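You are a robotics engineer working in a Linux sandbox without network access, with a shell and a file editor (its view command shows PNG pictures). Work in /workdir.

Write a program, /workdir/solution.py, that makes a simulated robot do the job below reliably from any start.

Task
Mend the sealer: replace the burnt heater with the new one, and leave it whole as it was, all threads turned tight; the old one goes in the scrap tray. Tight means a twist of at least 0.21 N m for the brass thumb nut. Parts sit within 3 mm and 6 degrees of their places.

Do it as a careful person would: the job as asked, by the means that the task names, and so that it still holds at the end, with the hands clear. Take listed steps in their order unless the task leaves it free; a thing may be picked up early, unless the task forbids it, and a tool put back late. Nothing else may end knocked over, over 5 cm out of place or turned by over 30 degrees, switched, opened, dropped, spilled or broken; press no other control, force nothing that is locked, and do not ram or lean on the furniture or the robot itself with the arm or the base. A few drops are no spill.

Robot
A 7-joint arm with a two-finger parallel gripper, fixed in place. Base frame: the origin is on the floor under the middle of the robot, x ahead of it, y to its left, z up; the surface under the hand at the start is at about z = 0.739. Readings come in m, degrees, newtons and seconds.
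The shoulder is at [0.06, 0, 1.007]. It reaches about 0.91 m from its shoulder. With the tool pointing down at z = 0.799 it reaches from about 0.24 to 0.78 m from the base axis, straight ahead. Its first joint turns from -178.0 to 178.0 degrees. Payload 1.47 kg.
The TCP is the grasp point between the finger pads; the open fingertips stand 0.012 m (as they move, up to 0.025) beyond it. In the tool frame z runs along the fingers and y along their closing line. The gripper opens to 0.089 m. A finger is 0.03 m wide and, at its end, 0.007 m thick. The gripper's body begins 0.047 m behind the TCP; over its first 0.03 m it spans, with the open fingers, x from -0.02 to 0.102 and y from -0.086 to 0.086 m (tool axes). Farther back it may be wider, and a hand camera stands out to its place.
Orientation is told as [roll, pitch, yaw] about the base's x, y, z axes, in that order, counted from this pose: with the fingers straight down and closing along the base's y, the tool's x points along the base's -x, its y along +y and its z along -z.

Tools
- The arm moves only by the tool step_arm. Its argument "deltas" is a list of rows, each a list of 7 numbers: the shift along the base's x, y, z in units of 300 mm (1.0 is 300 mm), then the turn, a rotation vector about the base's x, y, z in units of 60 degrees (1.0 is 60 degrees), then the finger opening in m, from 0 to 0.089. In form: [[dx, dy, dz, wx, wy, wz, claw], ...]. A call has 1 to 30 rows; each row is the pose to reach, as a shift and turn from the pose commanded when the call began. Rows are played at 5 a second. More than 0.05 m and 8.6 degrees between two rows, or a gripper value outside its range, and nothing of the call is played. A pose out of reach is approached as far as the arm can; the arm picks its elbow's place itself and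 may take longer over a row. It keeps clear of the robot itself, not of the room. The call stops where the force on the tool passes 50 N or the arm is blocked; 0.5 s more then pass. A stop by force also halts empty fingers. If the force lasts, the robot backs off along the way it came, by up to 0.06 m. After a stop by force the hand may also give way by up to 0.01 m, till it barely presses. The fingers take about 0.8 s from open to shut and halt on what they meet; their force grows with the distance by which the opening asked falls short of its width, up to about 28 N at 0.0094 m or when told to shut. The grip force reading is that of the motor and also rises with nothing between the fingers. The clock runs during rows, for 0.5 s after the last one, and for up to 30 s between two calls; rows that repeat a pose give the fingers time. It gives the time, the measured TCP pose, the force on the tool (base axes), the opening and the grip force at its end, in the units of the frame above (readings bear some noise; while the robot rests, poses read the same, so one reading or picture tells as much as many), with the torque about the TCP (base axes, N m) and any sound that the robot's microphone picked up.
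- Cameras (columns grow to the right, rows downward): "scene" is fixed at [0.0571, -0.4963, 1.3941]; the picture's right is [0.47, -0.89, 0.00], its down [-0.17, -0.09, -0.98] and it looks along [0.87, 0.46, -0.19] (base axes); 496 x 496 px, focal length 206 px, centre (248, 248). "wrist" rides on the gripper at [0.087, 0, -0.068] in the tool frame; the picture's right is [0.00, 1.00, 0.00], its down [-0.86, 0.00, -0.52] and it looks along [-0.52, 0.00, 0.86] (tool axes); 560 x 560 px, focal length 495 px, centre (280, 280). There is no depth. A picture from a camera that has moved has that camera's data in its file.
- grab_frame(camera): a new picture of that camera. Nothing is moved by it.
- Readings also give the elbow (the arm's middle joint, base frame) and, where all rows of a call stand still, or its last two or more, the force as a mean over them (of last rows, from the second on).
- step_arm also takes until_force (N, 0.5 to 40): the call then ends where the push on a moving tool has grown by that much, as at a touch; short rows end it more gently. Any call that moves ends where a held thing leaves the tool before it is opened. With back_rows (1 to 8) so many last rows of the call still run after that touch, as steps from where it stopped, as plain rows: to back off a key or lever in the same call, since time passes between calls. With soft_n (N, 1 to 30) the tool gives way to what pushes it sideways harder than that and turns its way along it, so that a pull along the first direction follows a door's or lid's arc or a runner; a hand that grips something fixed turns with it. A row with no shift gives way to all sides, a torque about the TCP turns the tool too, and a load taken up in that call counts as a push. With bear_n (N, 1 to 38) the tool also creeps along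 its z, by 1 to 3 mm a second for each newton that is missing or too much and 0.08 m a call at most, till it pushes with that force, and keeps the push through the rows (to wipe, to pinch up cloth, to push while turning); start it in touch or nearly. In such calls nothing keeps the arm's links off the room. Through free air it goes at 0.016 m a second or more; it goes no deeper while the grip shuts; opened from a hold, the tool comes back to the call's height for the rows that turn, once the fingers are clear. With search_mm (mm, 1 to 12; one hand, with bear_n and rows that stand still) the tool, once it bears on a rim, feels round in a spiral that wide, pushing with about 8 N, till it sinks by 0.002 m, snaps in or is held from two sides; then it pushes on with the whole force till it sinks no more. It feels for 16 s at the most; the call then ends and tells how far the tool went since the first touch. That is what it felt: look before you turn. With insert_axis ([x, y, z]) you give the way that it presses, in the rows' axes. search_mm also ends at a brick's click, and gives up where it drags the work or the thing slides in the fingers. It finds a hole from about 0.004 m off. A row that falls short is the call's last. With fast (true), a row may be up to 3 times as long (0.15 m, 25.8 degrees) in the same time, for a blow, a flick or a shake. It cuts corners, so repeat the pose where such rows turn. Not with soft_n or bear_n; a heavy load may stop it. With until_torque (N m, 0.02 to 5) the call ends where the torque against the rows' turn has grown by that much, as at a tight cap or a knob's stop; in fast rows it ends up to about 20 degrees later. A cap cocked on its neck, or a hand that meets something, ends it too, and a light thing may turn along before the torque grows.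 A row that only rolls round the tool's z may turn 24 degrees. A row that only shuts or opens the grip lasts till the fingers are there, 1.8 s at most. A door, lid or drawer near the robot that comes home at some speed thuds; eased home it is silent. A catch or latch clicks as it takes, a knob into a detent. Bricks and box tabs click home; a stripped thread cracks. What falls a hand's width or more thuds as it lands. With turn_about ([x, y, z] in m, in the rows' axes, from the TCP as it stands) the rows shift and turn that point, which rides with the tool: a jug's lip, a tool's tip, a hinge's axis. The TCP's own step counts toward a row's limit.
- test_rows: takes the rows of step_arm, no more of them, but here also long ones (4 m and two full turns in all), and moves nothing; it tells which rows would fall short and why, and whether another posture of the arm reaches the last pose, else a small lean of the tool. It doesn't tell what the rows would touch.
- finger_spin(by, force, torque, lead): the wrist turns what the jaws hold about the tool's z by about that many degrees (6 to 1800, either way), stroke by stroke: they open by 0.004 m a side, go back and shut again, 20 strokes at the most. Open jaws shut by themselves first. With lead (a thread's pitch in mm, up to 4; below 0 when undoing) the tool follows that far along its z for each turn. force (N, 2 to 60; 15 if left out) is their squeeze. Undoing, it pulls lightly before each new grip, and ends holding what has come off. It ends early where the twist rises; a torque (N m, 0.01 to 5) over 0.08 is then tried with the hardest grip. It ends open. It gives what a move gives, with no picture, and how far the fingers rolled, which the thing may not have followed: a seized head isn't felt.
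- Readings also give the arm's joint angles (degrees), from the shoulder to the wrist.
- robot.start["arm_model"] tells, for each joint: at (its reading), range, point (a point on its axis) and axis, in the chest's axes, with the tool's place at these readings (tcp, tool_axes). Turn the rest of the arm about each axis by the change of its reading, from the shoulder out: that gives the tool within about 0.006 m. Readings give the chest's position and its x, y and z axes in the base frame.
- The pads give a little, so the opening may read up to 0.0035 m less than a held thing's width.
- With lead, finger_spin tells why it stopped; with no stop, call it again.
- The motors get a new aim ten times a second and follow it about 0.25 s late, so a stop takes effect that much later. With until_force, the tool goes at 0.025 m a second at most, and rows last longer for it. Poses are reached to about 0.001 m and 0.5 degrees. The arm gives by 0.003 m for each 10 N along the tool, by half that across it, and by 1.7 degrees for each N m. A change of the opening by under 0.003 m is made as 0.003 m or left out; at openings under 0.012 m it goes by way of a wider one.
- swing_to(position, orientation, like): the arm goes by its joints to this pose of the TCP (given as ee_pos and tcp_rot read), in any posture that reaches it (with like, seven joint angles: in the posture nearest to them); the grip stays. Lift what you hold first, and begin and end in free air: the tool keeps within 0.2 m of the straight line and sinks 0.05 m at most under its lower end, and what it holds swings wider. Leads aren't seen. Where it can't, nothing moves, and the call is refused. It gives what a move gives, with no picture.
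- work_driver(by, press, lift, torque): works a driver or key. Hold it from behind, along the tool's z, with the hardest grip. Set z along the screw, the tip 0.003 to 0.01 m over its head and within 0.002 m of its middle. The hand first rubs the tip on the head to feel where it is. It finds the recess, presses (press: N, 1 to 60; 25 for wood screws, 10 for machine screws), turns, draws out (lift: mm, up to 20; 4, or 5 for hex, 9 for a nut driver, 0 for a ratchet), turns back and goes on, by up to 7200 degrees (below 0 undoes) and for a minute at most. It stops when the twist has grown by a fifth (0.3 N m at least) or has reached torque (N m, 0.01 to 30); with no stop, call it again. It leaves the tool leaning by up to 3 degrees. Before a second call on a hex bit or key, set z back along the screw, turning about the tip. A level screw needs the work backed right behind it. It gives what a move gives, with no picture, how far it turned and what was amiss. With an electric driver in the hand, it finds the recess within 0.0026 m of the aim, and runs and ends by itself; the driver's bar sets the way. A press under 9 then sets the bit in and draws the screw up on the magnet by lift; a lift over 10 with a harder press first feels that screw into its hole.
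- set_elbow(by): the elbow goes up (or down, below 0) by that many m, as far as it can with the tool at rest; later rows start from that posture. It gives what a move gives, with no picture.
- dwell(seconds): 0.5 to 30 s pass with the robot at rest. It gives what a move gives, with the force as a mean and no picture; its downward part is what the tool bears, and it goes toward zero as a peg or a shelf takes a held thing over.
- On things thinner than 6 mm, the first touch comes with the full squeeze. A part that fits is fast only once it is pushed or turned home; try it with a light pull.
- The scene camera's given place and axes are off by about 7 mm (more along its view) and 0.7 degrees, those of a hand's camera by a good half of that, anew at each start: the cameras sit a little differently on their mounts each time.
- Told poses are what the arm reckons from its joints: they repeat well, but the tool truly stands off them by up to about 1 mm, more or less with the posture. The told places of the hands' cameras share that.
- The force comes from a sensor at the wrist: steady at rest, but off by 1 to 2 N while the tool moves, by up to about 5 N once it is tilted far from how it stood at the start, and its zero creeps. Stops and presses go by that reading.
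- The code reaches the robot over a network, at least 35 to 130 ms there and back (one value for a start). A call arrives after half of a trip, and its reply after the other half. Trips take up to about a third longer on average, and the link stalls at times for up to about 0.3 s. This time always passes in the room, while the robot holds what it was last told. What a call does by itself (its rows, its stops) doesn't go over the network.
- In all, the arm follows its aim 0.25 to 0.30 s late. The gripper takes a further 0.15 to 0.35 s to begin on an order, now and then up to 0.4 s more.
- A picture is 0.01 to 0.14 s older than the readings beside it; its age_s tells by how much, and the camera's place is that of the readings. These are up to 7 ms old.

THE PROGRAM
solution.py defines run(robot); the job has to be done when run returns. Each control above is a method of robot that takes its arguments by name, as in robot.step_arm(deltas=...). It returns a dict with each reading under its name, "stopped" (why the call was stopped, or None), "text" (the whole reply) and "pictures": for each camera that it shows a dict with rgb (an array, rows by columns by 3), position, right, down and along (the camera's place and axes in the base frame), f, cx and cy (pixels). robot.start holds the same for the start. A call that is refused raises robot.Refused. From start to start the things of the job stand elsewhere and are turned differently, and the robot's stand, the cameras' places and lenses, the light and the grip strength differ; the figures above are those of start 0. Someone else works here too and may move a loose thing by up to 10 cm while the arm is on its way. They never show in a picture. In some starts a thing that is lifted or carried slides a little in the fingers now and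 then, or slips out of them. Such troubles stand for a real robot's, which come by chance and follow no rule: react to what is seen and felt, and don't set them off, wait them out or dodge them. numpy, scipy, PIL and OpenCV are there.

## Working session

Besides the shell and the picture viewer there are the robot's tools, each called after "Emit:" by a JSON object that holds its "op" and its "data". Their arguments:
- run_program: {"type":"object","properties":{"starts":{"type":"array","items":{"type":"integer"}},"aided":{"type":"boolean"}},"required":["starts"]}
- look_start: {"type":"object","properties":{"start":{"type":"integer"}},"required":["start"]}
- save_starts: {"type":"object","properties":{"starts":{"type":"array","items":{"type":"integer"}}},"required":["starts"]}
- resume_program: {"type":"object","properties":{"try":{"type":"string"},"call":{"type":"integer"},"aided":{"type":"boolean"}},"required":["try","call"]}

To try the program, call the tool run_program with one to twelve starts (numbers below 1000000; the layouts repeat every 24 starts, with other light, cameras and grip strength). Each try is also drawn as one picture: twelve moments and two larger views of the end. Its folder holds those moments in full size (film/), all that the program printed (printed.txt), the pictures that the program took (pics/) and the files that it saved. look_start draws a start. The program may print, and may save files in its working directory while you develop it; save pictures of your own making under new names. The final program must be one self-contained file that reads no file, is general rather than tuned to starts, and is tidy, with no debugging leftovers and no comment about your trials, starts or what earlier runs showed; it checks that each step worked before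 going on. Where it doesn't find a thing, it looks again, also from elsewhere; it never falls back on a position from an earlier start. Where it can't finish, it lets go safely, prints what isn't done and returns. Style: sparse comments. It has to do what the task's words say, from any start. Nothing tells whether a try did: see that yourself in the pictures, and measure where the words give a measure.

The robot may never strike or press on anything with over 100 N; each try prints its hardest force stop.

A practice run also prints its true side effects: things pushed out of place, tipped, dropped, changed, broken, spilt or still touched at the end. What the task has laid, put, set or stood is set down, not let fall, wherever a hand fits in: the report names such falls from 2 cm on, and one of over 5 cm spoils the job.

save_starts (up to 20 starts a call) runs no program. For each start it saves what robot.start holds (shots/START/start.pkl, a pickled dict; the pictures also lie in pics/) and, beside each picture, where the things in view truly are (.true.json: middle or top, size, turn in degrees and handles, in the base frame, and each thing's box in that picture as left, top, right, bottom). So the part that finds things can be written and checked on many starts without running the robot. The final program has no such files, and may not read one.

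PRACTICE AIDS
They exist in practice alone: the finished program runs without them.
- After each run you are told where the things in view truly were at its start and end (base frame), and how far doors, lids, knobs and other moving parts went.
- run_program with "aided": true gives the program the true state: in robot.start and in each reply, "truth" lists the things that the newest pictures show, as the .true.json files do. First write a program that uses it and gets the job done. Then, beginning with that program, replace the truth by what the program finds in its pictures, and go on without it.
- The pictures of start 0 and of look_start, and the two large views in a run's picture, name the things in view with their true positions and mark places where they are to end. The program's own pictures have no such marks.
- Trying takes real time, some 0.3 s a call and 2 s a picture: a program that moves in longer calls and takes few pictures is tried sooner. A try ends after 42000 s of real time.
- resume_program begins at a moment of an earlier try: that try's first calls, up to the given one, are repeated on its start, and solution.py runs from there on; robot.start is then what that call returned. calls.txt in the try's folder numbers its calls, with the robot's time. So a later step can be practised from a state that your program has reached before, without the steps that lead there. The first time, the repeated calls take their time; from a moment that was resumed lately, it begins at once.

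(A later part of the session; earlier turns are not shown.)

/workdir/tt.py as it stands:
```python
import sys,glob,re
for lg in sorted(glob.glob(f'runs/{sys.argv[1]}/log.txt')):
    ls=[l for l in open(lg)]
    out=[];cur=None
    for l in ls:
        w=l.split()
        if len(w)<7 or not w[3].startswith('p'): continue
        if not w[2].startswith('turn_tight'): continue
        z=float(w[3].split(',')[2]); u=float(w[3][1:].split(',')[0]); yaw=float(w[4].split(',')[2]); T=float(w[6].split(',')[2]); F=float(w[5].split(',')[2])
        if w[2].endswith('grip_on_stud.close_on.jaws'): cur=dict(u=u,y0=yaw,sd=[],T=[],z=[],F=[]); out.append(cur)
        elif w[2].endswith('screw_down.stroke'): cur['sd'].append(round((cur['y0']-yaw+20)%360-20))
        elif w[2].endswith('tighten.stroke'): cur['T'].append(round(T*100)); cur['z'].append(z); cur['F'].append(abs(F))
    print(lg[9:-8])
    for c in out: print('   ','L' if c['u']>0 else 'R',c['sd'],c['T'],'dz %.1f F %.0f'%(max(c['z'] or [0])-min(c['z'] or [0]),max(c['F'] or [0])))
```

```bash
cd /workdir && cat src/a_head.py src/c_arm.py; cat src/z_dev.py; cat build.sh
```

```text
"""Replace the burnt heater of the fin wheel sealer."""
from collections import namedtuple
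from itertools import combinations, cycle

import cv2
import numpy as np
from scipy import ndimage
from scipy.optimize import least_squares
from scipy.spatial import cKDTree
from scipy.spatial.transform import Rotation

UP = np.array([0.0, 0.0, 1.0])
DOWN = np.diag([-1.0, 1.0, -1.0])
OPEN = 0.089
BENCH_GUESS = 0.74

# The sealer, in metres from its middle and above the bench.
STUD_U, SHAFT_U = 0.1, 0.0345
BASE_TOP, BRIDGE_TOP, NUT_TOP, STUD_TOP = 0.04, 0.122, 0.137, 0.139
NUT_RIM, BEARING_RIM = 0.0137, 0.007


class Failure(Exception):
    """A step that could not be done."""


def turn(vector):
    return Rotation.from_rotvec(vector, degrees=True).as_matrix()


def turn_between(start, end):
    return Rotation.from_matrix(end @ start.T).as_rotvec(degrees=True)


def heading(yaw):
    return turn(UP * yaw)[:, 0]


def yaw_of(vector):
    return float(np.degrees(np.arctan2(vector[1], vector[0])))


def wrap(angle, period=360.0):
    return (angle + period / 2) % period - period / 2


def at_height(point, height):
    return np.array([point[0], point[1], height])


def is_near(point, others, distance=0.015):
    return any(np.linalg.norm((point - other)[:2]) < distance for other in others)


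def hand_axes(yaw, lean=0.0):
    """Tool axes with the camera facing yaw; lean swings the fingertips to the camera's side."""
    return turn(UP * yaw) @ turn([0.0, lean, 0.0]) @ DOWN


def tip_length(gap):
    """How far the fingertips stand beyond the TCP; they move on an arc."""
    return np.sqrt(0.055 ** 2 - (gap / 2 - 0.009) ** 2) - 0.03


def circle(radius, count=72):
    """Points and outward normals of a circle in the x-y plane."""
    angles = np.linspace(0, 2 * np.pi, count, endpoint=False)
    normals = np.stack([np.cos(angles), np.sin(angles), 0 * angles], -1)
    return radius * normals, normals


def polygon(corners, spacing):
    """Points and outward normals along a counter-clockwise polygon in the x-y plane."""
    points, normals = [], []
    for a, b in zip(corners, np.roll(corners, -1, 0)):
        length = np.linalg.norm(b - a)
        for t in np.linspace(0, 1, int(length / spacing) + 3)[1:-1]:
            points.append([*(a + t * (b - a)), 0.0])
            normals.append([(b - a)[1] / length, (a - b)[0] / length, 0.0])
    return np.array(points), np.array(normals)


def rectangle(length, width, spacing):
    return polygon(np.array([[1, 1], [-1, 1], [-1, -1], [1, -1]]) * [length / 2, width / 2], spacing)


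def lattice(*axes):
    return np.stack(np.meshgrid(*axes, indexing="ij"), -1).reshape(-1, len(axes))


SHOULDER = np.array([0.06, 0.0, 1.007])
ARM_SPAN, HAND_LENGTH, WRIST_OFFSET = 0.649, 0.2467, 0.076


def azimuth(point):
    return yaw_of(point - SHOULDER)


def spare_reach(tcp, axes):
    to_shoulder = SHOULDER - (tcp - HAND_LENGTH * axes[:, 2])
    along = to_shoulder @ axes[:, 2]
    return ARM_SPAN - np.hypot(along, np.linalg.norm(to_shoulder - along * axes[:, 2]) - WRIST_OFFSET)


def hand_yaw(axes):
    return yaw_of(axes[:, 1]) - 90


def wrist_roll(tcp, axes):
    """About what the last joint reads with the elbow up."""
    return wrap(azimuth(tcp) - hand_yaw(axes) + 180)


def leaned_into_reach(tcp, axes):
    for lean in range(0, 60, 2):
        leaned = turn(heading(azimuth(tcp) - 90) * lean) @ axes
        if spare_reach(tcp, leaned) > 0.012:
            break
    return tcp, leaned


def drawn_into_reach(tcp, axes):
    inward = -heading(azimuth(tcp))
    for distance in np.arange(0, 0.3, 0.003):
        if spare_reach(tcp + inward * distance, axes) > 0.004:
            break
    return tcp + inward * distance, axes


def hand_clearance(tcp, axes, gap, obstacles):
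    """Least distance from the fingers, and from the rest of the hand, to the obstacle points."""
    local = (obstacles - tcp) @ axes
    local[:, 1] = np.abs(local[:, 1])
    tip, inner = tip_length(gap), gap / 2
    boxes = np.array([[[-0.015, inner, tip - 0.035], [0.015, inner + 0.011, tip]],
                      [[-0.02, inner, -0.06], [0.02, max(0.06, inner + 0.042), tip - 0.035]],
                      [[-0.04, 0.0, -0.3], [0.04, 0.06, -0.077]],
                      [[-0.02, 0.0, -0.14], [0.11, 0.045, -0.047]]])
    outside = np.maximum(boxes[:, None, 0] - local, local - boxes[:, None, 1])
    distances = (np.linalg.norm(outside.clip(0), axis=-1) + outside.max(-1).clip(None, 0)).min(1)
    return distances[0], distances[1:].min()


def path_between(start, end, step=0.04, angle=8.0):
    """Poses along a straight line that turn the way round which the last joint allows."""
    (a, a_axes), (b, b_axes) = start, end
    spin = azimuth(b) - azimuth(a) - wrist_roll(b, b_axes) + wrist_roll(a, a_axes)
    tilt = turn_between(a_axes, turn(-UP * spin) @ b_axes)
    count = int(max(np.linalg.norm(b - a) / step, np.linalg.norm(tilt + UP * spin) / angle)) + 1
    return [(a + (b - a) * t, turn(UP * spin * t) @ turn(tilt * t) @ a_axes)
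            for t in np.arange(1, count + 1) / count]


class Arm:
    """Absolute moves on top of the robot's relative ones."""

    def __init__(self, robot):
        self.robot = robot
        self.mount = np.zeros(6)
        self.claw = OPEN
        self.read(robot.start)
        self.aim, self.aim_axes = self.tcp, self.axes

    def read(self, reply):
        self.tcp = np.array(reply["ee_pos"], float)
        self.axes = Rotation.from_euler("xyz", reply["tcp_rot"], degrees=True).as_matrix() @ DOWN
        self.force = np.array(reply.get("mean force", reply["wrist_force"]), float)
        self.torque = np.array(reply["torque"], float)
        self.gap = reply["finger_gap"]
        self.joints = reply["joint angles"]

    def follow(self, poses, rest=0, **options):
        """Play these poses; gives the reason if the robot stopped on the way."""
        poses = list(poses) + [poses[-1]] * rest
        while poses:
            rows = []
            for tcp, axes in poses[:30]:
                spin = turn_between(self.aim_axes, axes)
                if np.linalg.norm(spin) > 150:
                    break
                rows.append([*map(float, (tcp - self.aim) / 0.3), *map(float, spin / 60), self.claw])
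            reply = self.robot.step_arm(deltas=rows, **options)
            self.read(reply)
            self.aim, self.aim_axes = poses[len(rows) - 1]
            poses = poses[len(rows):]
            short = np.linalg.norm(self.aim - self.tcp) > 0.012 or self.aim_axes[:, 2] @ self.axes[:, 2] < 0.995
            if reply["stopped"] or short or "out of reach" in reply["text"]:
                self.aim, self.aim_axes = self.tcp, self.axes
            if reply["stopped"] or short:
                return reply["stopped"] or "the arm fell short"
        return None

    def move(self, tcp=None, axes=None, step=0.04, angle=8.0, rest=0, **options):
        end = (self.aim if tcp is None else tcp, self.aim_axes if axes is None else axes)
        return self.follow(path_between((self.aim, self.aim_axes), end, step, angle), rest, **options)

    def travel(self, tcp=None, axes=None, **options):
        stopped = self.move(tcp, axes, **options)
        if stopped:
            raise Failure(f"a move was stopped ({stopped})")

    def jaws(self, opening):
        self.claw = float(min(opening, OPEN))
        self.follow([(self.aim, self.aim_axes)])

    def swing(self, tcp, axes):
        """Go by the joints, into the posture with the elbow up."""
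        angles = Rotation.from_matrix(axes @ DOWN).as_euler("xyz", degrees=True)
        like = [azimuth(tcp), 10.0, 0.0, 75.0, 0.0, 75.0, wrist_roll(tcp, axes)]
        reply = self.robot.swing_to(position=tcp.tolist(), orientation=angles.tolist(), like=like)
        self.read(reply)
        self.aim, self.aim_axes = self.tcp, self.axes

    @property
    def wound_up(self):
        return abs(self.joints[2]) > 80

    def raise_elbow(self):
        if abs(self.joints[2]) > 45:
            self.read(self.robot.set_elbow(by=0.25))

    def look(self):
        reply = self.robot.grab_frame(camera="wrist")
        return View(reply["pictures"]["wrist"], self.tcp, self.axes, self.gap, self.mount)


# ---- development hooks ----
import pickle, sys, traceback
_run = run
_LOG = []
_JOB = []
_NAMES = {'brass thumb nut':'nut','bearing bridge':'bridge','bronze wheel collar':'collar','knurled fin wheel':'wheel','burnt heater':'old','heater':'heater','scrap tray':'tray','insulating washer':'washer','leaflet':'leaflet'}
def _where():
    f = sys._getframe(2); names = []
    while f:
        n = f.f_code.co_name
        if n in ('attempt', 'run'): break
        if n not in ('follow', 'move', 'wrapped', '<listcomp>', '<lambda>', 'look', '_look'): names.append(n)
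        f = f.f_back
    return '.'.join(names[::-1])
def _log(s):
    _LOG.append(s)
class _Spy:
    def __init__(self, robot):
        self._r = robot; self.start = robot.start; self.Refused = robot.Refused; self.n = 0; self.last = None
    def __getattr__(self, name):
        def wrapped(**kw):
            self.n += 1
            r = self.last = getattr(self._r, name)(**kw)
            if 'ee_pos' in r:
                j = _JOB[0] if _JOB else None
                p = np.array(r['ee_pos']); F = np.array(r['wrist_force'])
                if j is not None and j.sealer is not None:
                    M = np.array([heading(j.sealer.yaw + 90), heading(j.sealer.yaw), UP]); p = M @ (p - j.sealer.origin); F = M @ F
                extra = [l for l in r['text'].split('\n') if l.startswith('heard')]
                f = lambda v, k: ','.join(f'{x:.{k}f}' for x in v)
                q = r['joint angles']
                _log(f"{self.n} t{r['time_s']:.0f} {_where()} p{f(p*1000,1)} r{f(r['tcp_rot'],1)} F{f(F,1)} T{f(r['torque'],2)} g{r['finger_gap']*1000:.1f} q{f(q,0)} {' '.join(extra)} {(r['stopped'] or '')[:62]}")
            return r
        return wrapped
_init = Workplace.__init__
def _job_init(self, robot):
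    _init(self, robot); _JOB.append(self)
Workplace.__init__ = _job_init
_arm_look = Arm.look
def _look(self):
    v = _arm_look(self); r = self.robot.last; j = _JOB[0]; w = _where()
    d = dict(pic=dict(r['pictures']['wrist']), pos=self.tcp, rot=self.axes, gap=self.gap, truth=r.get('truth'), mount=self.mount.copy(), where=w,
             sealer=j.sealer and (j.sealer.origin.copy(), j.sealer.yaw), held=j.held and (j.held.name, j.hold.offset, j.hold.axes),
             parts={p.name: (p.place, p.yaw, p.fitted) for p in j.parts})
    f = sys._getframe(1)
    while f and 'part' not in f.f_locals and 'nut' not in f.f_locals: f = f.f_back
    d['part'] = f and getattr(f.f_locals.get('part', f.f_locals.get('nut')), 'name', None)
    pickle.dump(d, open(f'{self.robot.n:04d}.pkl', 'wb'))
    s = f'{self.robot.n} LOOK {w} {d["part"]}'
    if j.held and r.get('truth'):
        c = j.held_place() - self.axes @ j.hold.axes[:, 2] * j.held.kind.size[2] / 2
        t = min((t for t in r['truth'] if 'centre' in t), key=lambda t: np.linalg.norm(t['centre'] - c))
        s += f" true-held {_NAMES.get(t['name'])} {np.round((t['centre'] - c) @ self.axes * 1000, 1)} yaw {t['yaw']} tilt {t['tilt']}"
    _log(s)
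    return v
Arm.look = _look
_find = find_part
def find_part(view, kind, centre, half, *a, **k):
    r = _find(view, kind, centre, half, *a, **k)
    if r or half < 0.2: _log('   FIND ' + ' | '.join(f'{s.score:.2f} {np.round((s.place - centre) @ view.tool * 1000, 1)} y{s.yaw:.1f}' for s in r[:2]))
    return r
_ft = fit_solid
def fit_solid(kind, sights, place, bench):
    r = _ft(kind, sights, place, bench); S = _JOB[0].sealer; M = np.array([heading(S.yaw + 90), heading(S.yaw), UP])
    _log(f'   TILTED {len(sights)} at {np.round(M @ (place - S.origin) * 1000)} ' + (f'{np.round(M @ (r[0] - S.origin) * 1000, 1)} axis {np.round(M @ r[1], 2)}' if r else 'None'))
    return r
_print = print
def print(*a):
    s = ' '.join(map(str, a)); _log('PRINT ' + s); _print(s[:110])
def run(robot):
    try:
        _run(_Spy(robot))
    except Exception:
        _log(traceback.format_exc()); print(traceback.format_exc()[-200:])
    finally:
        open('log.txt', 'w').write('\n'.join(_LOG) + '\n')
#!/bin/sh
# build.sh [final]
cd /workdir
if [ "$1" = final ]; then cat src/[a-y]_*.py > solution.py; else cat src/*.py > solution.py; fi
python3 -c "import ast;ast.parse(open('solution.py').read());exec(open('solution.py').read())"
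```

```bash
cd /workdir && cat src/d_parts.py; cat harness/resume.py; cat t16.py
```

```text
def joined(*outlines):
    return tuple(np.concatenate(part) for part in zip(*outlines))


def hole(outline, x=0.0, sunk=0.0):
    return outline[0] + [x, 0.0, -sunk], -outline[1]


# size: length, breadth, height; width: across the grip; depth: of the fingertips below the top;
# outline, face, colour: how the top looks; period: the turn after which it is the same again, 0 if round;
# plain: the score from which a sighting counts; upright, disc: for an upturned part, its proper kind and
# how far the middle of its widest disc lies below the top.
Kind = namedtuple("Kind", "size width depth outline face colour period plain upright disc", defaults=(0.5, None, 0.0))
HEX_BORE = hole(polygon(circle(0.0112, 6)[0][:, :2], 0.0016))
NUT = Kind((0.03, 0.03, 0.015), 0.0295, 0.0125, joined(circle(NUT_RIM, 60), hole(circle(0.004, 16))),
           circle(0.009, 12)[0], is_brass, 0)
UPTURNED_NUT = NUT._replace(depth=0.0135, outline=joined(circle(0.0085, 40), hole(circle(0.004, 16))),
                            face=circle(0.0065, 12)[0], plain=0.25, upright=NUT, disc=0.01)
COLLAR = Kind((0.032, 0.032, 0.012), 0.032, 0.01, joined(circle(0.0157, 60), hole(circle(0.0115, 40))),
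              circle(0.0137, 16)[0], is_brass, 0)
WHEEL = Kind((0.068, 0.068, 0.027), 0.036, 0.0125, joined(circle(0.0177, 60), HEX_BORE),
             circle(0.0145, 16)[0], is_grey, 60)
UPTURNED_WHEEL = WHEEL._replace(width=0.068, outline=joined(circle(0.0335, 72), HEX_BORE),
                                face=circle(0.024, 16)[0], plain=0.4, upright=WHEEL, disc=0.0065)
HEATER = Kind((0.055, 0.055, 0.022), 0.055, 0.015, joined(circle(0.027, 72), hole(circle(0.011, 36))),
              circle(0.019, 16)[0], is_red, 0)
BURNT = HEATER._replace(colour=is_dark, plain=0.38)
BRIDGE = Kind((0.228, 0.028, 0.01), 0.028, 0.0085,
              joined(rectangle(0.228, 0.0274, 0.006),
                     *(hole(circle(0.0066, 24), u, 0.001) for u in (-SHAFT_U, SHAFT_U)),
                     *(hole(circle(0.0046, 16), u, 0.001) for u in (-STUD_U, STUD_U))),
              lattice([-0.08, -0.06, 0.0, 0.06, 0.08], [-0.007, 0.007], [0.0]), is_grey, 180)
EDGEWAYS = Kind((0.228, 0.01, 0.028), 0.01, 0.008, rectangle(0.228, 0.01, 0.004),
                lattice(np.linspace(-0.1, 0.1, 9), [0.0], [0.0]), is_grey, 180, 0.8)
TRAY = Kind((0.12, 0.1, 0.03), 0.0, 0.0, rectangle(0.12, 0.1, 0.006),
            lattice([-0.045, 0.0, 0.045], [-0.035, 0.0, 0.035], [0.0]), is_yellow, 180)
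TRAY_FLOOR, WHEEL_HUB = 0.004, 0.0145

Sighting = namedtuple("Sighting", "score place yaw")


class Part:
    """A loose thing: `place` is the middle of its top, `seat` where that is in the sealer."""

    def __init__(self, name, kind, seat=None, seat_yaw=0.0, pin_top=None, fitted=True):
        self.name, self.kind = name, kind
        self.seat, self.seat_yaw, self.pin_top = seat, seat_yaw, pin_top
        self.place, self.yaw = (seat if fitted else None), seat_yaw
        self.fitted, self.lost = fitted, not fitted
        self.false_leads, self.slides = [], 0

    @property
    def seated(self):
        # The deeper a seat lies, the more steeply it is seen and the less sure is its height.
        return self.fitted and self.place[2] - self.seat[2] < 0.0025 + 0.05 * (self.pin_top - self.seat[2])

    def disturbed(self, place):
        self.place, self.lost, self.false_leads = place, True, []

    def missed(self, reason):
        """Note that the part is not as it seemed; gives the failure to raise."""
        self.lost = True
        self.false_leads.append(self.place)
        return Failure(f"the {self.name} {reason}")


class Hold:
    """How a part sits in the fingers."""

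    def __init__(self, part, arm):
        tcp, axes = arm.tcp, arm.axes
        self.part, self.width = part, arm.gap
        self.offset = (part.place - tcp) @ axes * [1, 0, 1]
        self.lean = np.degrees(np.arccos(min(1.0, -axes[2, 2])))
        yaw = part.yaw
        if part.kind is not WHEEL and part.kind is not NUT:
            yaw += wrap(hand_yaw(axes) - yaw, part.kind.period or 360)
        self.axes = axes.T @ turn(UP * yaw)

    def pose(self, place, yaw):
        """The hand's pose that puts the part level at this place."""
        axes = turn(UP * yaw) @ self.axes.T
        return place - axes @ self.offset, axes


def body_points(kind, place, yaw):
    length, breadth, height = kind.size
    if kind is TRAY:
        rim = np.concatenate([rectangle(length, breadth, 0.008)[0], rectangle(0.108, 0.088, 0.004)[0]])
    else:
        rim = circle(length / 2, 24)[0] if length == breadth else rectangle(length, breadth, 0.008)[0]
    rim = place + rim @ turn(UP * yaw).T
    return np.concatenate([rim - UP * height * share for share in (0.0, 0.5, 1.0)])


def sealer_points(sealer):
    local = [rectangle(0.285, 0.108, 0.008)[0] + UP * 0.006]
    local += [rectangle(0.232, 0.08, 0.008)[0] + UP * height for height in (0.024, BASE_TOP)]
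    local.append(rectangle(0.228, 0.028, 0.008)[0] + UP * BRIDGE_TOP)
    for side in (-1, 1):
        local += [circle(0.034, 24)[0] + [side * SHAFT_U, 0, height] for height in (0.06, 0.085)]
        local += [circle(0.015, 10)[0] + [side * STUD_U, 0, height] for height in np.linspace(0.06, STUD_TOP, 6)]
    return sealer.points(np.concatenate(local))


def find_part(view, kind, centre, half):
    """Sightings of a level part whose top is as high as centre, the best first."""
    cell = np.clip(np.linalg.norm(centre - view.eye) / view.focal * 1.3, half / 200, None)
    yaws = np.arange(0, kind.period, np.clip(np.degrees(2.5 * cell / kind.size[0]), 1.5, 4)) if kind.period else (0.0,)
    sightings = []
    for score, place, yaw in match_outline(view, kind.outline, kind.face, kind.colour, centre, half,
                                           max(cell, kind.size[0] / 150), yaws):
        place, yaw, _ = fit_outline(view, kind.outline, place, yaw, bool(kind.period), 0.001 + kind.size[0] / 150)
        sightings.append(Sighting(score, place, yaw))
    return sightings


def find_marks(view, sealer, rough):
    """(u, height, pixel, weight) of the nuts that show in a picture and, unless rough, of the bearings."""
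    marks = [(u, NUT_TOP, NUT_RIM, 1.0) for u in (-STUD_U, STUD_U)]
    if not rough:
        marks += [(u, BRIDGE_TOP, BEARING_RIM, 0.4) for u in (-SHAFT_U, SHAFT_U)]
    for u, height, radius, weight in marks:
        place = sealer.at(u, 0, height)
        if rough:
            found = [nut for rise in (-0.012, 0.0, 0.012) for nut in find_part(view, NUT, place + UP * rise, 0.035)
                     if nut.score > NUT.plain]
            if not found:
                continue
            place = max(found, key=lambda nut: nut.score).place
        place, _, share = fit_outline(view, circle(radius), place, span=0.0008)
        if share > 0.6 and view.sample(place + circle(radius)[0])[1].mean() > 0.75:
            yield u, height, view.project(place), weight


def calibrate(views, sealer, mount, height_known=False):
    """Fit the camera's seat and the sealer's pose to the nuts and bearings; gives the error in pixels."""
    bench, doubt = sealer.origin[2], 0.0001 if height_known else 0.015

    def misfit(state, sightings):
        mount[:], sealer.origin[:], sealer.yaw = state[:6], state[6:9], state[9]
        seen = [(view.project(sealer.at(u, 0, height)) - pixel) * weight
                for view, u, height, pixel, weight in sightings]
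        return np.concatenate(seen + [state[:3] / 0.006, state[3:6] / 0.6, [(state[8] - bench) / doubt]])

    for rough in (True, False):
        marks = [(view, *mark) for view in views for mark in find_marks(view, sealer, rough)]
        if len(marks) < max(2, len(views) - 1):
            return np.inf
        fit = least_squares(misfit, [*mount, *sealer.origin, sealer.yaw], loss="soft_l1", args=(marks,),
                            x_scale=[0.001] * 3 + [0.3] * 3 + [0.001] * 3 + [0.3])
        errors = misfit(fit.x, marks)[:2 * len(marks)]
    return np.sqrt(np.mean(errors ** 2))


def find_patches(view, kind, height, known):
    """Unexplained patches of about a part's colour and size: the place and the pixels of each."""
    level, red, blue = np.median(view.rgb), view.rgb[..., 0], view.rgb[..., 2]
    tinted = kind.colour(view.rgb)
    if kind is BURNT:
        tinted &= (red > 1.2 * blue + 2) | (red < 0.2 * level)
    mask = (tinted | (red > 1.5 * blue + 2)) & (np.abs(view.rgb - level).max(-1) > 0.4 * level)
    if kind is WHEEL:
        mask = (red > 1.5 * level) | (ndimage.morphological_gradient(red, 3) > 0.2 * level)
    mask &= (view.cover == View.CLEAR) & ~ndimage.binary_dilation(view.shade(known), iterations=2)
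    labels = ndimage.label(ndimage.binary_opening(ndimage.binary_closing(mask, iterations=2)))[0]
    patches = []
    for label in np.flatnonzero(np.bincount(labels.ravel())[1:] > 60) + 1:
        pixels = np.argwhere(labels == label)[:, ::-1]
        place = view.ground(pixels.mean(0), height)
        scale = (place - view.eye) @ view.axes[:, 2] / view.focal / kind.size[0]
        narrow, wide = np.sort(cv2.minAreaRect(pixels.astype(np.int32))[1]) * scale
        if narrow > 0.25 and 0.6 < wide < 1.4 and tinted[labels == label].mean() > 0.2:
            patches.append((place, pixels))
    return patches


def fit_solid(kind, sights, place, bench):
    """Middle and axis of the round part that shows these patches, or None."""
    radius, half = kind.size[0] / 2, kind.size[2] / 2
    rings = [(radius, half), (radius, -half)]
    if kind is NUT:
        rings = [(radius, half), (radius, half - 0.01), (0.0085, -half)]
    elif kind is WHEEL:
        rings = [(kind.width / 2, half), (radius, half - WHEEL_HUB), (radius, -half)]
    body = np.concatenate([circle(size, 36)[0] + UP * height for size, height in rings])
    directions = circle(1.0, 24)[0][:, :2].T
    extents = [(pixels @ directions).max(0) for _, pixels in sights]

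    def pose(state):
        axes = turn(UP * state[3]) @ turn([0.0, state[4], 0.0])
        return at_height(state, max(state[2], bench - (body @ axes[2]).min())), axes

    def misfit(state):
        middle, axes = pose(state)
        return np.concatenate([(view.project(middle + body @ axes.T) @ directions).max(0) - extent
                               for (view, _), extent in zip(sights, extents)])

    start = at_height(place, bench + radius + 0.004)
    fits = [least_squares(misfit, [*start, yaw, tilt], loss="soft_l1", x_scale=[0.001] * 3 + [4, 4], max_nfev=30)
            for yaw in range(10, 360, 60) for tilt in (30, 90, 150)]
    best = min(fits, key=lambda fit: fit.cost)
    middle, axes = pose(best.x)
    return (middle, axes[:, 2]) if np.median(np.abs(best.fun)) < 2.5 else None


def grasp_pose(kind, place, yaw, lean):
    """The hand's pose with the fingers' lowest corner at the part's gripping depth."""
    axes = hand_axes(yaw, lean)
    height = WHEEL_HUB if kind is WHEEL else kind.size[2]
    depth = min(kind.depth + 0.00025 * lean, height - 0.0015, max(kind.depth, height - 0.0025))
    corner = place - UP * depth + heading(yaw) * 0.015 * np.cos(np.radians(lean)) * (1 - lean / 70)
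    return corner - axes @ [-0.015, 0.0, tip_length(kind.width)], axes


def rim_pose(kind, middle, yaw, lean):
    """The hand's pose with the fingertips just past the middle of a part that does not lie flat."""
    axes = hand_axes(yaw, lean)
    return middle - axes[:, 2] * (tip_length(kind.size[0]) - kind.size[2] / 3), axes

# ---- harness: rebuild the job's state from a run's saved looks ----
import glob as _glob
def _restore(robot, folder, n):
    job = Repair(robot); arm = job.arm
    d = pickle.load(open(f'{folder}/{n:04d}.pkl', 'rb'))
    arm.mount[:] = d['mount']
    S = Sealer(*d['sealer'])
    ds = [pickle.load(open(f, 'rb')) for f in sorted(_glob.glob(f'{folder}/0*.pkl'))[:7]]
    views = [View(e['pic'], e['pos'], e['rot'], e['gap'], arm.mount) for e in ds]
    job.sweep = lambda *a: views
    def measured(aside):
        job.sealer.origin[:] = S.origin; job.sealer.yaw = S.yaw; arm.mount[:] = d['mount']
    job.measure_sealer = measured; job.burnt_side = lambda f: 1
    job.prepare(); del job.sweep
    for p in job.parts:
        p.place, p.yaw, p.fitted = d['parts'][p.name]; p.lost = p.name == d['part']
    arm.claw = arm.gap
    return job, [p for p in job.parts if p.lost][0]
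def _run(robot):
    job, part = _restore(robot, FOLDER, LOOK)
    def get(part):
        job.take_stock(part); job.take(part, {0: 0.0}); job.lay_aside()
    job.attempt(get, part)
    _print('recovered')
src=open('solution.py').read(); exec(src)
from PIL import Image
class R:
    Refused=ValueError
    start=dict(ee_pos=[.5,0,1.1],tcp_rot=[0,0,0],wrist_force=[0,0,0],torque=[0,0,0],finger_gap=.088,**{'joint angles':[0]*7})
job,part=_restore(R(),FOLDER,LOOK); S=job.sealer; M = np.array([heading(S.yaw + 90), heading(S.yaw), UP])
ns=[int(l.split()[0]) for l in open(FOLDER+'/log.txt') if ' LOOK ' in l and int(l.split()[0])>=LOOK]
sights=[];ims=[]
for n in ns[:27]:
    d=pickle.load(open(f'{FOLDER}/{n:04d}.pkl','rb')); v=View(d['pic'],d['pos'],d['rot'],d['gap'],d['mount'])
    ps=job.patches(part,v); _print(n,[np.round(M@(p-S.origin)*1000)[:2].tolist() for p,_ in ps],end='; ')
    if 'look_at' in d['where']:
        im=v.rgb.clip(0,255).astype(np.uint8).copy()
        for p,px in ps: sights.append((v,px)); im[px[:,1],px[:,0],1]=200; place=p
        ims.append(im[180:380,180:380])
r=fit_solid(WHEEL,sights,place,S.origin[2]); _print(_LOG[-1])
Image.fromarray(np.hstack(ims)).resize((1200,400)).save('pics/m2.png')
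```

```bash
cd /workdir && ls runs | grep 052; python3 tt.py '052_*'; grep -n "PRINT" runs/052_start18[0458]/log.txt | cut -c1-200
```

```text
052_start179
052_start180
052_start181
052_start182
052_start183
052_start184
052_start185
052_start186
052_start187
052_start188
052_start189
052_start190
start179
    R [44] [12, 12, 10, -4, 18, 32, 36, 38] dz 0.4 F 3
    L [50] [7, 1, 18, 20, 22, 25, 27, 34, 37] dz 0.3 F 0
    R [1] [14, 14, 9, 4, 10, 16, 19, 25, 20, 33, 36, 40] dz 0.2 F 3
start180
    R [45] [2, 18, 29, 32, 38] dz 0.1 F 1
    L [50] [19, 15, 23, 34, 31, 25, 26, 24, 6, 18, 16, 12, 12, -4, 19, 29, 40, 44] dz 1.0 F 4
    R [9] [13, 8, 3, 19, 22, 29, 27, 30, 31, 30, 35] dz 0.3 F 0
start181
    R [48] [15, 12, 4, 20, 29, 36, 34, 42] dz 0.0 F 1
    L [54] [12, 6, 16, 18, 21, 25, 28, 34, 37] dz 0.3 F 1
    R [0] [18, 15, 15, 8, 12, 21, 22, 26, 29, 36, 33, 41] dz 0.4 F 1
start182
    R [40] [15, 11, 2, 19, 27, 42, 46] dz 0.2 F 0
    L [46] [22, 20, 15, 17, 9, 15, 17, 9, -2, 24, 29, 33, 36, 39] dz 1.1 F 2
    R [1] [13, 5, 10, 19, 18, 25, 25, 31, 33, 44] dz 0.2 F 0
start183
    R [44] [15, 9, 5, 19, 28, 29, 40, 43] dz 0.7 F 0
    L [49] [24, 12, 13, 35, 40, 46] dz 0.1 F 0
    R [0] [17, 11, 7, 5, 14, 24, 22, 28, 32, 37, 41] dz 0.0 F 0
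start184
    R [46] [16, 14, -4, 19, 24, 34, 39, 44] dz 0.4 F 3
    L [48] [6, 25, 27, 24, 35, 38, 45] dz 0.2 F 1
    R [0] [8, -1, 6, 3, 16, 21] dz 0.1 F 2
    R [1] [22, 14, 10, 6, 19, -1, 27, 30, 33, 36, 43] dz 0.8 F 3
start185
    R [51] [19, 17, 18, 11, 19, 28, 29, 37, 41, 48] dz 0.7 F 3
    L [55] [9, 17, 23, 27, 29, 33, 34, 39, 42] dz 0.2 F 0
    R [1] [26, 25, 25, 24, 19, 18, 12, 12, 25, 34, 36, 36, 40] dz 0.7 F 0
start186
    R [47] [17, 15, 3, 19, 33, 35, 41] dz 0.2 F 1
    L [49] [12, 14, 28, 32, 30, 27, 26, 25, 22, -6, 13, 11, 18, 26, 36, 37, 44] dz 1.2 F 4
    R [1] [12, 12, 18, 19, 22, 25, 26, 32, 38, 42] dz 0.4 F 1
start187
    R [44] [16, 15, 9, 3, 18, 27, 39, 40] dz 0.7 F 2
    L [47] [19, 24, 27, 29, 25, 22, 20, -1, 14, 9, 17, 22, 33, 33, 41] dz 0.8 F 4
    R [1] [18, 12, 10, -4, 22, 23, 25, 29, 30, 36, 42] dz 0.7 F 4
start188
start189
    R [46] [10, 7, 15, 25, 32, 39, 37] dz 0.5 F 0
    L [47] [5, 18, 17, 28, 27, 25, 24, 23, 15, 19, 16, 13, -1, 17, 25, 27, 37, 41] dz 1.0 F 1
    R [1] [13, 6, 15, 17, 13, 8, 27, 30, 33, 40] dz 0.5 F 5
start190
    R [42] [7, 13, 11, 10, 10, 2, 12, 19, 18, 31, 38, 33] dz 0.4 F 1
    L [46] [16, 17, 25, 21, 22, 19, 19, 0, 14, 8, 16, 20, 32, 31, 37] dz 1.0 F 3
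    R [1] [21, 24, 26, 27, 25, 20, 12, 15, 12, 10, 3, 2, 20, 26, 34, 33] dz 0.3 F 1
runs/052_start180/log.txt:417:PRINT Trying again: something is in the way of the burnt heater
runs/052_start180/log.txt:469:PRINT Trying again: the new heater slid in the fingers
runs/052_start180/log.txt:814:PRINT The sealer is mended.
runs/052_start184/log.txt:421:PRINT Trying again: the wheel was not gripped
runs/052_start184/log.txt:696:PRINT Trying again: the right thumb nut did not get tight
runs/052_start184/log.txt:726:PRINT The sealer is mended.
runs/052_start185/log.txt:431:PRINT Trying again: no grip on the burnt heater suits where it has to go
runs/052_start185/log.txt:517:PRINT Trying again: no grip on the burnt heater suits where it has to go
runs/052_start185/log.txt:603:PRINT Trying again: no grip on the burnt heater suits where it has to go
runs/052_start185/log.txt:689:PRINT Trying again: no grip on the burnt heater suits where it has to go
runs/052_start185/log.txt:775:PRINT Trying again: no grip on the burnt heater suits where it has to go
runs/052_start185/log.txt:861:PRINT Trying again: no grip on the burnt heater suits where it has to go
runs/052_start185/log.txt:947:PRINT Trying again: no grip on the burnt heater suits where it has to go
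runs/052_start185/log.txt:1033:PRINT Going on although no grip on the burnt heater suits where it has to go.
runs/052_start185/log.txt:1340:PRINT Not done: put the burnt heater in the scrap tray.
runs/052_start188/log.txt:313:PRINT Trying again: a move was stopped (stopped in row 5: the held thing left the tool; the commanded pose is now the measured one)
runs/052_start188/log.txt:382:PRINT Trying again: a move was stopped (stopped in row 3: the held thing left the tool; the commanded pose is now the measured one)
runs/052_start188/log.txt:447:PRINT Trying again: a move was stopped (stopped in row 3: the held thing left the tool; the commanded pose is now the measured one)
runs/052_start188/log.txt:482:PRINT Trying again: a move was stopped (stopped in row 3: the held thing left the tool; the commanded pose is now the measured one)
runs/052_start188/log.txt:626:PRINT Trying again: it found no way there; nothing moved
runs/052_start188/log.txt:632:PRINT Trying again: it found no way there; nothing moved
runs/052_start188/log.txt:638:PRINT Trying again: it found no way there; nothing moved
runs/052_start188/log.txt:644:PRINT Trying again: it found no way there; nothing moved
runs/052_start188/log.txt:650:PRINT Trying again: it found no way there; nothing moved
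runs/052_start188/log.txt:656:PRINT Trying again: it found no way there; nothing moved
runs/052_start188/log.txt:662:PRINT Trying again: it found no way there; nothing moved
runs/052_start188/log.txt:668:PRINT Stopped because it found no way there; nothing moved.
runs/052_start188/log.txt:669:PRINT Not done: screw on the right thumb nut; turn the right thumb nut tight; turn the left thumb nut tight; check that the right thumb nut has stayed tight.
```

```bash
cd /workdir && sed -n 318,372p runs/052_start185/log.txt | cut -c1-210
```

```text
193 t343 remove.lift_off.draw_off.pull p0.5,-0.2,170.7 r0.0,-0.1,131.8 F0.3,-0.2,-1.6 T0.00,-0.05,0.00 g28.0 q29,41,0,68,0,70,78  
194 t347 remove.lay_aside.set_down.go_over p-119.3,-220.5,65.8 r-0.1,-0.1,131.7 F0.1,-0.3,-1.5 T0.02,-0.04,0.00 g28.0 q15,20,-5,122,3,38,56  
195 LOOK remove.lay_aside.set_down.has_slid bridge
   FIND 0.53 [ 0.6  0.1 -0. ] y131.8
196 t349 remove.lay_aside.set_down p-118.7,-220.1,31.4 r-0.1,-0.1,131.7 F0.3,-0.2,-1.3 T-0.01,-0.03,0.00 g28.0 q15,24,-5,123,4,34,56  
197 t352 remove.lay_aside.set_down p-118.8,-220.0,26.3 r-0.1,-0.1,131.7 F0.5,-1.2,1.3 T0.23,0.11,0.09 g28.0 q15,25,-4,123,4,33,56  stopped in row 9: the force on the tool changed by as much as 
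198 t353 remove.lay_aside.set_down.let_go.jaws p-118.9,-219.9,26.3 r-0.1,-0.1,131.7 F0.3,-0.2,0.2 T0.00,-0.05,0.00 g43.5 q15,25,-4,123,4,33,56  
199 t354 remove.lay_aside.set_down.travel p-119.5,-220.9,75.6 r-0.1,-0.1,131.7 F0.1,-0.4,-0.3 T0.03,-0.04,0.00 g43.5 q15,18,-5,122,3,40,56  
200 t358 remove.lift_off.hover_over_seat.go_over p34.2,-0.1,185.2 r-0.1,-0.1,132.2 F0.1,-0.3,-0.2 T0.02,-0.04,0.00 g88.7 q31,39,2,70,-1,71,81  
201 t359 remove.lift_off.reach_down.travel p33.9,-0.1,161.9 r-0.2,-0.3,132.2 F0.1,-0.0,-0.1 T-0.01,-0.02,0.00 g47.5 q31,40,2,72,-1,68,80  
202 t362 remove.lift_off.reach_down p34.0,-0.3,125.1 r-0.2,-0.3,132.2 F0.3,-0.3,0.1 T0.00,-0.07,0.00 g47.5 q31,42,2,76,-1,63,80  
203 t364 remove.lift_off.close_on.jaws p34.0,-0.3,125.1 r-0.2,-0.3,132.2 F0.1,-0.4,0.3 T0.00,-0.04,0.00 g32.0 q31,42,2,76,-1,63,80  
204 t366 remove.lift_off.draw_off.pull p34.4,-0.7,153.6 r-0.2,-0.3,132.2 F0.2,-0.2,-0.6 T0.00,-0.05,0.00 g32.0 q31,40,2,73,-1,66,80  
205 t369 remove.lay_aside.set_down.go_over p179.2,-120.7,65.7 r-0.2,-0.3,132.2 F0.2,-0.4,-0.5 T0.01,-0.06,0.00 g32.0 q41,24,5,116,-3,40,96  
206 LOOK remove.lay_aside.set_down.has_slid collar
   FIND 0.65 [ 1.  -0.1 -0. ] y0.0
207 t372 remove.lay_aside.set_down p179.2,-120.0,30.5 r-0.2,-0.3,132.2 F0.3,-0.4,-0.4 T0.00,-0.07,0.01 g32.0 q41,28,5,116,-3,36,96  
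208 t374 remove.lay_aside.set_down p179.1,-120.2,26.4 r-0.2,-0.3,132.2 F0.4,-0.2,0.4 T-0.03,-0.05,0.00 g32.0 q41,28,5,116,-3,35,96  stopped in row 9: the force on the tool changed by as much as 
209 t375 remove.lay_aside.set_down.let_go.jaws p179.1,-120.2,26.4 r-0.2,-0.3,132.2 F0.4,-0.3,0.1 T-0.01,-0.08,0.01 g47.5 q41,28,5,116,-3,35,96  
210 t376 remove.lay_aside.set_down.travel p179.6,-120.3,76.5 r-0.2,-0.3,132.2 F0.4,-0.2,0.0 T-0.02,-0.05,0.00 g47.5 q41,22,5,116,-2,42,95  
211 t379 remove.lift_off.hover_over_seat.go_over p34.5,-0.3,184.9 r-0.2,-0.3,131.9 F0.4,-0.4,-0.1 T0.01,-0.09,0.00 g88.5 q31,39,2,70,-1,71,81  
212 t381 remove.lift_off.reach_down.travel p34.5,-0.3,158.8 r-0.2,-0.3,131.9 F0.1,-0.3,0.2 T0.02,-0.04,0.01 g51.5 q31,40,1,73,-1,67,81  
213 t384 remove.lift_off.reach_down p34.6,0.2,110.7 r-0.2,-0.3,131.9 F-0.0,-0.1,0.1 T0.03,-0.02,0.00 g51.5 q31,43,1,76,-1,61,81  
214 t386 remove.lift_off.close_on.jaws p34.7,-0.0,110.9 r-0.2,-0.3,131.9 F0.1,-0.1,0.4 T0.01,-0.04,0.00 g36.0 q31,43,1,76,-1,61,81  
215 t390 remove.lift_off.draw_off.pull p34.3,0.2,166.7 r-0.1,-0.3,131.9 F0.1,-0.1,-4.1 T0.02,-0.02,0.00 g36.0 q32,40,1,72,-0,68,81  
216 t394 remove.lay_aside.set_down.go_over p300.7,-100.4,77.9 r-0.1,-0.2,131.9 F0.2,-0.6,-3.8 T0.04,-0.08,0.00 g36.0 q52,29,7,105,-4,46,109  
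217 LOOK remove.lay_aside.set_down.has_slid wheel
   FIND 0.69 [-0.   0.3 -0. ] y11.9
218 t396 remove.lay_aside.set_down p300.1,-100.3,43.3 r-0.1,-0.2,131.9 F0.3,-0.6,-3.9 T0.04,-0.09,0.01 g36.0 q52,33,7,106,-5,42,110  
219 t398 remove.lay_aside.set_down p300.8,-99.5,39.0 r-0.1,-0.3,131.9 F0.2,-0.9,-2.0 T0.05,-0.12,0.00 g36.0 q52,33,6,106,-5,41,110  stopped in row 9: the force on the tool changed by as much as 
220 t400 remove.lay_aside.set_down.let_go.jaws p300.3,-100.3,39.1 r-0.1,-0.3,131.9 F0.1,-0.6,0.0 T0.05,-0.06,0.01 g51.5 q52,33,6,106,-5,41,110  
221 t401 remove.lay_aside.set_down.travel p299.6,-101.4,88.7 r-0.2,-0.3,131.9 F-0.3,-0.7,-0.2 T0.09,-0.03,0.00 g51.2 q52,28,7,105,-4,47,109  
222 t406 scrap.locate.search.look_at.go_over p346.1,138.0,215.4 r-0.2,34.8,-123.5 F0.5,-0.6,0.1 T-0.01,-0.10,-0.05 g88.7 q43,52,24,61,-27,36,13  
223 LOOK scrap.locate.search.look_at scrap tray
   FIND 0.93 [2.8 1.3 1.9] y132.0 | 0.32 [-4.4 35.1 -3.2] y132.0
224 t412 scrap.take.lift_off.hover_over_seat.go_over p34.1,-1.1,184.6 r0.0,0.0,131.8 F0.1,-0.1,0.1 T0.02,-0.02,0.00 g88.7 q31,39,3,70,-2,71,82  
225 t414 scrap.take.lift_off.reach_down.travel p34.2,-0.2,153.3 r0.0,0.0,131.8 F0.2,-0.4,0.0 T0.02,-0.06,0.01 g70.7 q31,40,3,73,-2,67,82  
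226 t418 scrap.take.lift_off.reach_down p34.1,-0.3,78.4 r0.0,0.0,131.8 F0.2,-0.4,-0.2 T0.03,-0.06,0.01 g70.7 q31,45,2,78,-2,57,82  
227 t420 scrap.take.lift_off.close_on.jaws p34.1,-0.3,78.7 r-0.1,0.1,131.8 F0.3,-0.7,0.2 T0.00,-0.07,0.01 g54.8 q31,45,2,78,-2,57,82  
228 t426 scrap.take.lift_off.draw_off.pull p33.6,-0.7,156.7 r-0.1,0.0,131.8 F0.3,-0.5,-1.7 T0.02,-0.08,0.00 g54.8 q30,40,4,73,-3,67,82  
229 t429 scrap.take.lay_aside.set_down.go_over p239.7,-201.6,68.0 r0.0,0.1,131.8 F0.3,-0.5,-2.0 T0.01,-0.08,0.00 g54.8 q42,13,12,132,-5,35,106  
230 LOOK scrap.take.lay_aside.set_down.has_slid burnt heater
   FIND 0.66 [0.7 0.  0. ] y0.0
231 t432 scrap.take.lay_aside.set_down p238.7,-201.1,33.4 r-0.5,0.0,131.8 F0.5,-0.7,-1.7 T0.02,-0.13,0.00 g54.8 q42,18,11,133,-7,29,108  
232 t434 scrap.take.lay_aside.set_down p239.2,-200.6,29.0 r-0.4,0.0,131.8 F0.1,-0.6,0.3 T0.00,-0.04,0.00 g54.8 q43,18,11,133,-7,29,108  stopped in row 9: the force on the tool changed by as much as 
233 t435 scrap.take.lay_aside.set_down.let_go.jaws p239.2,-200.6,29.0 r-0.4,0.0,131.8 F0.1,-0.4,0.1 T0.03,-0.06,0.00 g71.2 q43,18,11,133,-7,29,108  
234 t436 scrap.take.lay_aside.set_down.travel p239.5,-199.9,78.4 r-0.4,-0.1,131.8 F-0.0,-0.3,-0.2 T0.03,-0.03,0.00 g71.2 q42,11,13,132,-4,36,106  
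235 t438 scrap.take.pick_up.go_over p240.2,-200.1,88.9 r-0.2,0.1,117.1 F0.1,-0.6,-0.2 T0.05,-0.08,0.00 g88.7 q43,10,11,132,-3,39,120  
236 LOOK scrap.take.pick_up.sight burnt heater
   FIND 0.75 [ 1.1  0.8 -0. ] y0.0
237 t440 scrap.take.pick_up.reach_down.travel p239.2,-201.5,53.6 r-0.1,0.1,117.1 F0.0,-0.5,-0.1 T0.05,-0.07,0.01 g70.7 q44,15,11,133,-5,33,121  
238 t442 scrap.take.pick_up.reach_down p239.2,-201.1,28.7 r-0.1,0.1,117.1 F0.4,-0.4,0.0 T0.00,-0.09,0.01 g70.7 q44,18,10,133,-7,29,122  
239 t444 scrap.take.pick_up.close_on.jaws p239.0,-201.1,28.8 r0.0,-0.2,117.1 F-0.0,-0.6,0.5 T0.00,-0.12,0.00 g54.5 q44,18,10,133,-6,29,122  
240 LOOK scrap.take.pick_up.sight burnt heater
   FIND 0.55 [-0.2  0.3  0. ] y0.0
```

```bash
cd /workdir && sed -n 676,726p runs/052_start184/log.txt | cut -c1-200
```

```text
506 t974 turn_tight.check_seated.jaws p100.7,-0.4,178.3 r-0.1,0.0,164.4 F1.4,-0.7,0.3 T-0.22,-0.04,0.00 g88.7 q-28,31,8,83,-4,66,-4  
507 LOOK turn_tight.check_seated left thumb nut
   FIND 0.69 [-0.1 -0.2  0. ] y0.0
508 t978 turn_tight.grip_on_stud.go_over p-99.8,0.3,179.3 r-0.1,-0.1,-108.7 F1.3,-0.6,0.5 T-0.21,-0.03,0.00 g88.7 q-49,46,18,60,-13,76,-104  
509 t979 turn_tight.grip_on_stud.reach_down.travel p-99.9,0.3,176.1 r-0.1,-0.1,-108.7 F1.2,-0.5,0.4 T-0.18,-0.02,0.01 g45.2 q-49,46,18,60,-13,75,-104  
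510 t981 turn_tight.grip_on_stud.reach_down p-100.0,0.1,149.7 r-0.1,-0.1,-108.7 F1.3,-0.0,0.7 T-0.19,0.06,0.01 g45.2 q-49,47,17,63,-13,72,-104  
511 t982 turn_tight.grip_on_stud.close_on.jaws p-99.9,0.1,149.7 r-0.1,-0.1,-108.7 F1.5,-0.8,0.9 T-0.24,-0.02,0.00 g30.0 q-49,47,17,63,-13,72,-104  
512 t984 turn_tight.screw_down.stroke p-99.8,0.1,149.2 r0.0,-0.1,-109.0 F1.4,-0.8,0.7 T-0.21,-0.04,0.05 g29.5 q-49,47,17,64,-13,71,-104  stopped in row 3: the torque grew by the amount asked; the com
513 t984 turn_tight.tighten.regrip.let_go.jaws p-100.0,-0.2,149.0 r-0.1,-0.1,-109.0 F1.2,-0.8,0.6 T-0.21,-0.06,0.00 g38.7 q-49,47,17,64,-13,71,-104  
514 t986 turn_tight.tighten.regrip.stroke p-99.7,0.2,149.9 r-0.2,0.0,160.7 F1.1,-0.5,0.5 T-0.18,-0.02,0.01 g38.7 q-40,46,1,64,-0,71,-20  
515 t988 turn_tight.tighten.regrip.close_on.jaws p-99.8,0.1,150.0 r-0.2,0.0,160.7 F0.6,0.5,0.5 T-0.10,0.05,0.01 g29.3 q-40,46,1,64,-0,71,-20  
516 t989 turn_tight.tighten.stroke p-99.8,0.1,149.9 r-0.2,0.0,159.3 F2.0,-1.3,1.6 T-0.22,0.08,0.08 g29.3 q-39,46,1,64,-0,71,-18  
517 t990 turn_tight.tighten.stroke p-99.7,0.1,149.9 r-0.1,0.1,157.2 F1.1,-0.1,0.5 T-0.45,-0.05,-0.01 g29.3 q-39,46,0,64,0,70,-16  
518 t991 turn_tight.tighten.stroke p-99.7,0.1,149.9 r0.0,0.1,155.2 F1.7,-0.9,0.6 T-0.49,-0.01,0.06 g29.3 q-39,46,-0,64,0,70,-14  
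519 t992 turn_tight.tighten.stroke p-99.7,0.1,149.9 r0.0,0.1,153.2 F0.8,-0.0,0.8 T-0.32,-0.09,0.03 g29.3 q-39,46,-1,64,0,70,-12  
520 t993 turn_tight.tighten.stroke p-99.7,0.1,149.8 r0.1,0.1,151.4 F1.1,-0.5,0.7 T-0.06,-0.06,0.16 g29.3 q-38,46,-1,64,1,70,-11  
521 t994 turn_tight.tighten.stroke p-99.7,0.1,149.8 r0.1,0.1,149.6 F1.1,-0.3,0.7 T-0.24,-0.04,0.21 g29.3 q-38,46,-1,64,1,70,-9  
522 t995 back_off p-99.7,0.1,149.8 r0.1,0.1,149.4 F1.2,-0.8,1.0 T-0.03,-0.03,0.09 g29.3 q-38,46,-1,64,1,70,-9  
523 t996 back_off.jaws p-99.7,0.1,149.9 r0.1,0.1,148.9 F1.2,-0.5,0.7 T-0.20,-0.02,0.00 g39.3 q-38,46,-1,64,1,70,-8  
524 t997 back_off p-99.7,-0.4,178.6 r0.1,0.1,148.8 F1.1,-0.5,0.6 T-0.18,-0.02,0.00 g39.3 q-38,45,-2,61,1,74,-8  
PRINT Trying again: the right thumb nut did not get tight
525 t1002 turn_tight.screw_on.take_stock.find_again.hover_over_seat.go_over p-100.2,-0.5,185.4 r0.1,-0.1,-104.6 F1.2,-0.6,0.6 T-0.19,-0.04,0.00 g88.7 q-48,46,16,60,-11,76,-109  
526 LOOK turn_tight.screw_on.take_stock.find_again right thumb nut
   FIND 0.70 [-0.2  0.   0. ] y0.0
   FIND 0.80 [ 5.4 -0.4 -0. ] y0.0
   FIND 
527 t1004 turn_tight.grip_on_stud.go_over p-100.3,-0.2,179.5 r0.1,-0.1,-109.0 F1.2,-0.4,0.9 T-0.18,-0.01,0.00 g88.7 q-47,46,15,60,-11,75,-105  
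528 t1005 turn_tight.grip_on_stud.reach_down.travel p-100.0,0.0,176.2 r0.1,0.0,-109.0 F1.1,-0.4,0.7 T-0.18,0.00,0.00 g45.2 q-47,46,15,61,-11,75,-105  
529 t1007 turn_tight.grip_on_stud.reach_down p-100.4,-0.5,149.6 r0.1,-0.1,-109.0 F1.1,-0.3,0.6 T-0.17,0.00,0.01 g45.2 q-48,46,15,64,-11,71,-105  
530 t1008 turn_tight.grip_on_stud.close_on.jaws p-100.4,-0.2,150.2 r0.2,-0.1,-109.0 F1.5,-1.7,3.3 T-0.20,-0.17,-0.04 g30.0 q-48,46,15,64,-11,71,-105  
531 t1010 turn_tight.screw_down.stroke p-100.4,-0.2,150.0 r0.2,-0.1,-110.2 F0.9,0.8,0.6 T-0.29,-0.21,-0.06 g29.5 q-48,46,14,64,-11,71,-104  stopped in row 3: the torque grew by the amount asked; the c
532 t1011 turn_tight.tighten.regrip.let_go.jaws p-100.4,-0.2,150.0 r0.2,-0.1,-110.0 F1.0,-0.4,0.6 T-0.16,-0.01,0.00 g38.7 q-48,46,14,64,-11,71,-104  
533 t1013 turn_tight.tighten.regrip.stroke p-100.1,0.2,149.3 r0.1,0.1,160.9 F1.2,-0.2,0.8 T-0.17,0.02,0.00 g38.7 q-38,46,-2,64,1,70,-20  
534 t1014 turn_tight.tighten.regrip.close_on.jaws p-100.1,0.3,149.5 r0.1,0.1,161.0 F1.2,-0.9,1.6 T-0.12,0.04,0.01 g29.5 q-38,46,-2,64,1,70,-21  
535 t1015 turn_tight.tighten.stroke p-100.1,0.3,149.4 r0.1,0.1,159.8 F0.6,-0.4,0.7 T-0.15,-0.01,0.22 g29.5 q-38,46,-2,64,1,70,-20  
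536 t1016 turn_tight.tighten.stroke p-100.1,0.3,149.1 r0.1,0.1,157.3 F0.7,-0.3,0.4 T-0.14,-0.01,0.14 g29.5 q-38,46,-2,64,2,70,-17  
537 t1017 turn_tight.tighten.stroke p-100.1,0.3,148.9 r0.1,0.1,155.4 F0.9,-0.2,0.6 T-0.13,0.00,0.10 g29.5 q-37,46,-3,64,2,70,-15  
538 t1018 turn_tight.tighten.stroke p-100.1,0.2,148.8 r0.1,0.1,153.4 F1.2,-0.3,0.6 T-0.04,0.00,0.06 g29.3 q-37,46,-3,64,2,70,-14  
539 t1019 turn_tight.tighten.stroke p-99.9,0.1,148.6 r0.1,0.1,151.6 F0.9,-0.8,0.8 T-0.15,0.01,0.19 g29.3 q-37,46,-3,64,2,70,-12  
540 t1021 turn_tight.tighten.stroke p-99.9,0.1,148.6 r0.0,0.0,149.4 F0.5,0.7,-2.2 T-0.38,-0.07,-0.01 g29.3 q-37,46,-4,64,3,70,-10  
541 t1022 turn_tight.tighten.stroke p-99.9,0.0,148.6 r0.0,0.0,147.8 F0.7,-0.8,-2.3 T-0.13,-0.02,0.27 g28.8 q-37,46,-4,64,3,70,-8  
542 t1023 turn_tight.tighten.stroke p-99.9,0.0,148.6 r0.0,-0.1,145.7 F0.9,-1.0,-2.7 T-0.11,-0.03,0.30 g28.8 q-36,46,-4,64,3,71,-6  
543 t1024 turn_tight.tighten.stroke p-99.9,0.1,148.6 r0.0,-0.1,144.0 F1.0,-0.9,-2.8 T-0.09,-0.02,0.33 g28.8 q-36,46,-5,64,4,71,-5  
544 t1025 turn_tight.tighten.stroke p-99.9,0.1,148.7 r0.0,-0.2,141.9 F0.8,-0.9,-3.1 T-0.13,0.00,0.36 g28.8 q-36,46,-5,63,4,71,-3  
545 t1026 turn_tight.tighten.stroke p-99.9,0.1,148.7 r0.1,-0.3,140.2 F0.6,-1.2,-2.9 T-0.20,0.02,0.43 g28.8 q-36,46,-5,63,4,71,-1  
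546 t1028 turn_tight.let_go.jaws p-100.1,0.2,149.4 r0.0,0.1,139.3 F0.9,-0.4,0.3 T-0.14,-0.03,0.01 g43.2 q-36,46,-6,64,4,70,-0  
547 t1030 turn_tight.check_seated.rise.travel p-99.9,0.5,178.3 r0.0,0.1,139.3 F0.9,-0.3,0.5 T-0.14,0.00,0.01 g43.2 q-36,45,-6,60,4,75,-0  
548 t1031 turn_tight.check_seated.jaws p-99.9,0.5,178.3 r0.0,0.1,139.3 F0.9,-0.5,0.5 T-0.14,-0.03,0.00 g88.7 q-36,45,-6,60,4,75,-0  
549 LOOK turn_tight.check_seated right thumb nut
   FIND 0.69 [ 0.2 -0.2  0. ] y0.0
PRINT The sealer is mended.
```

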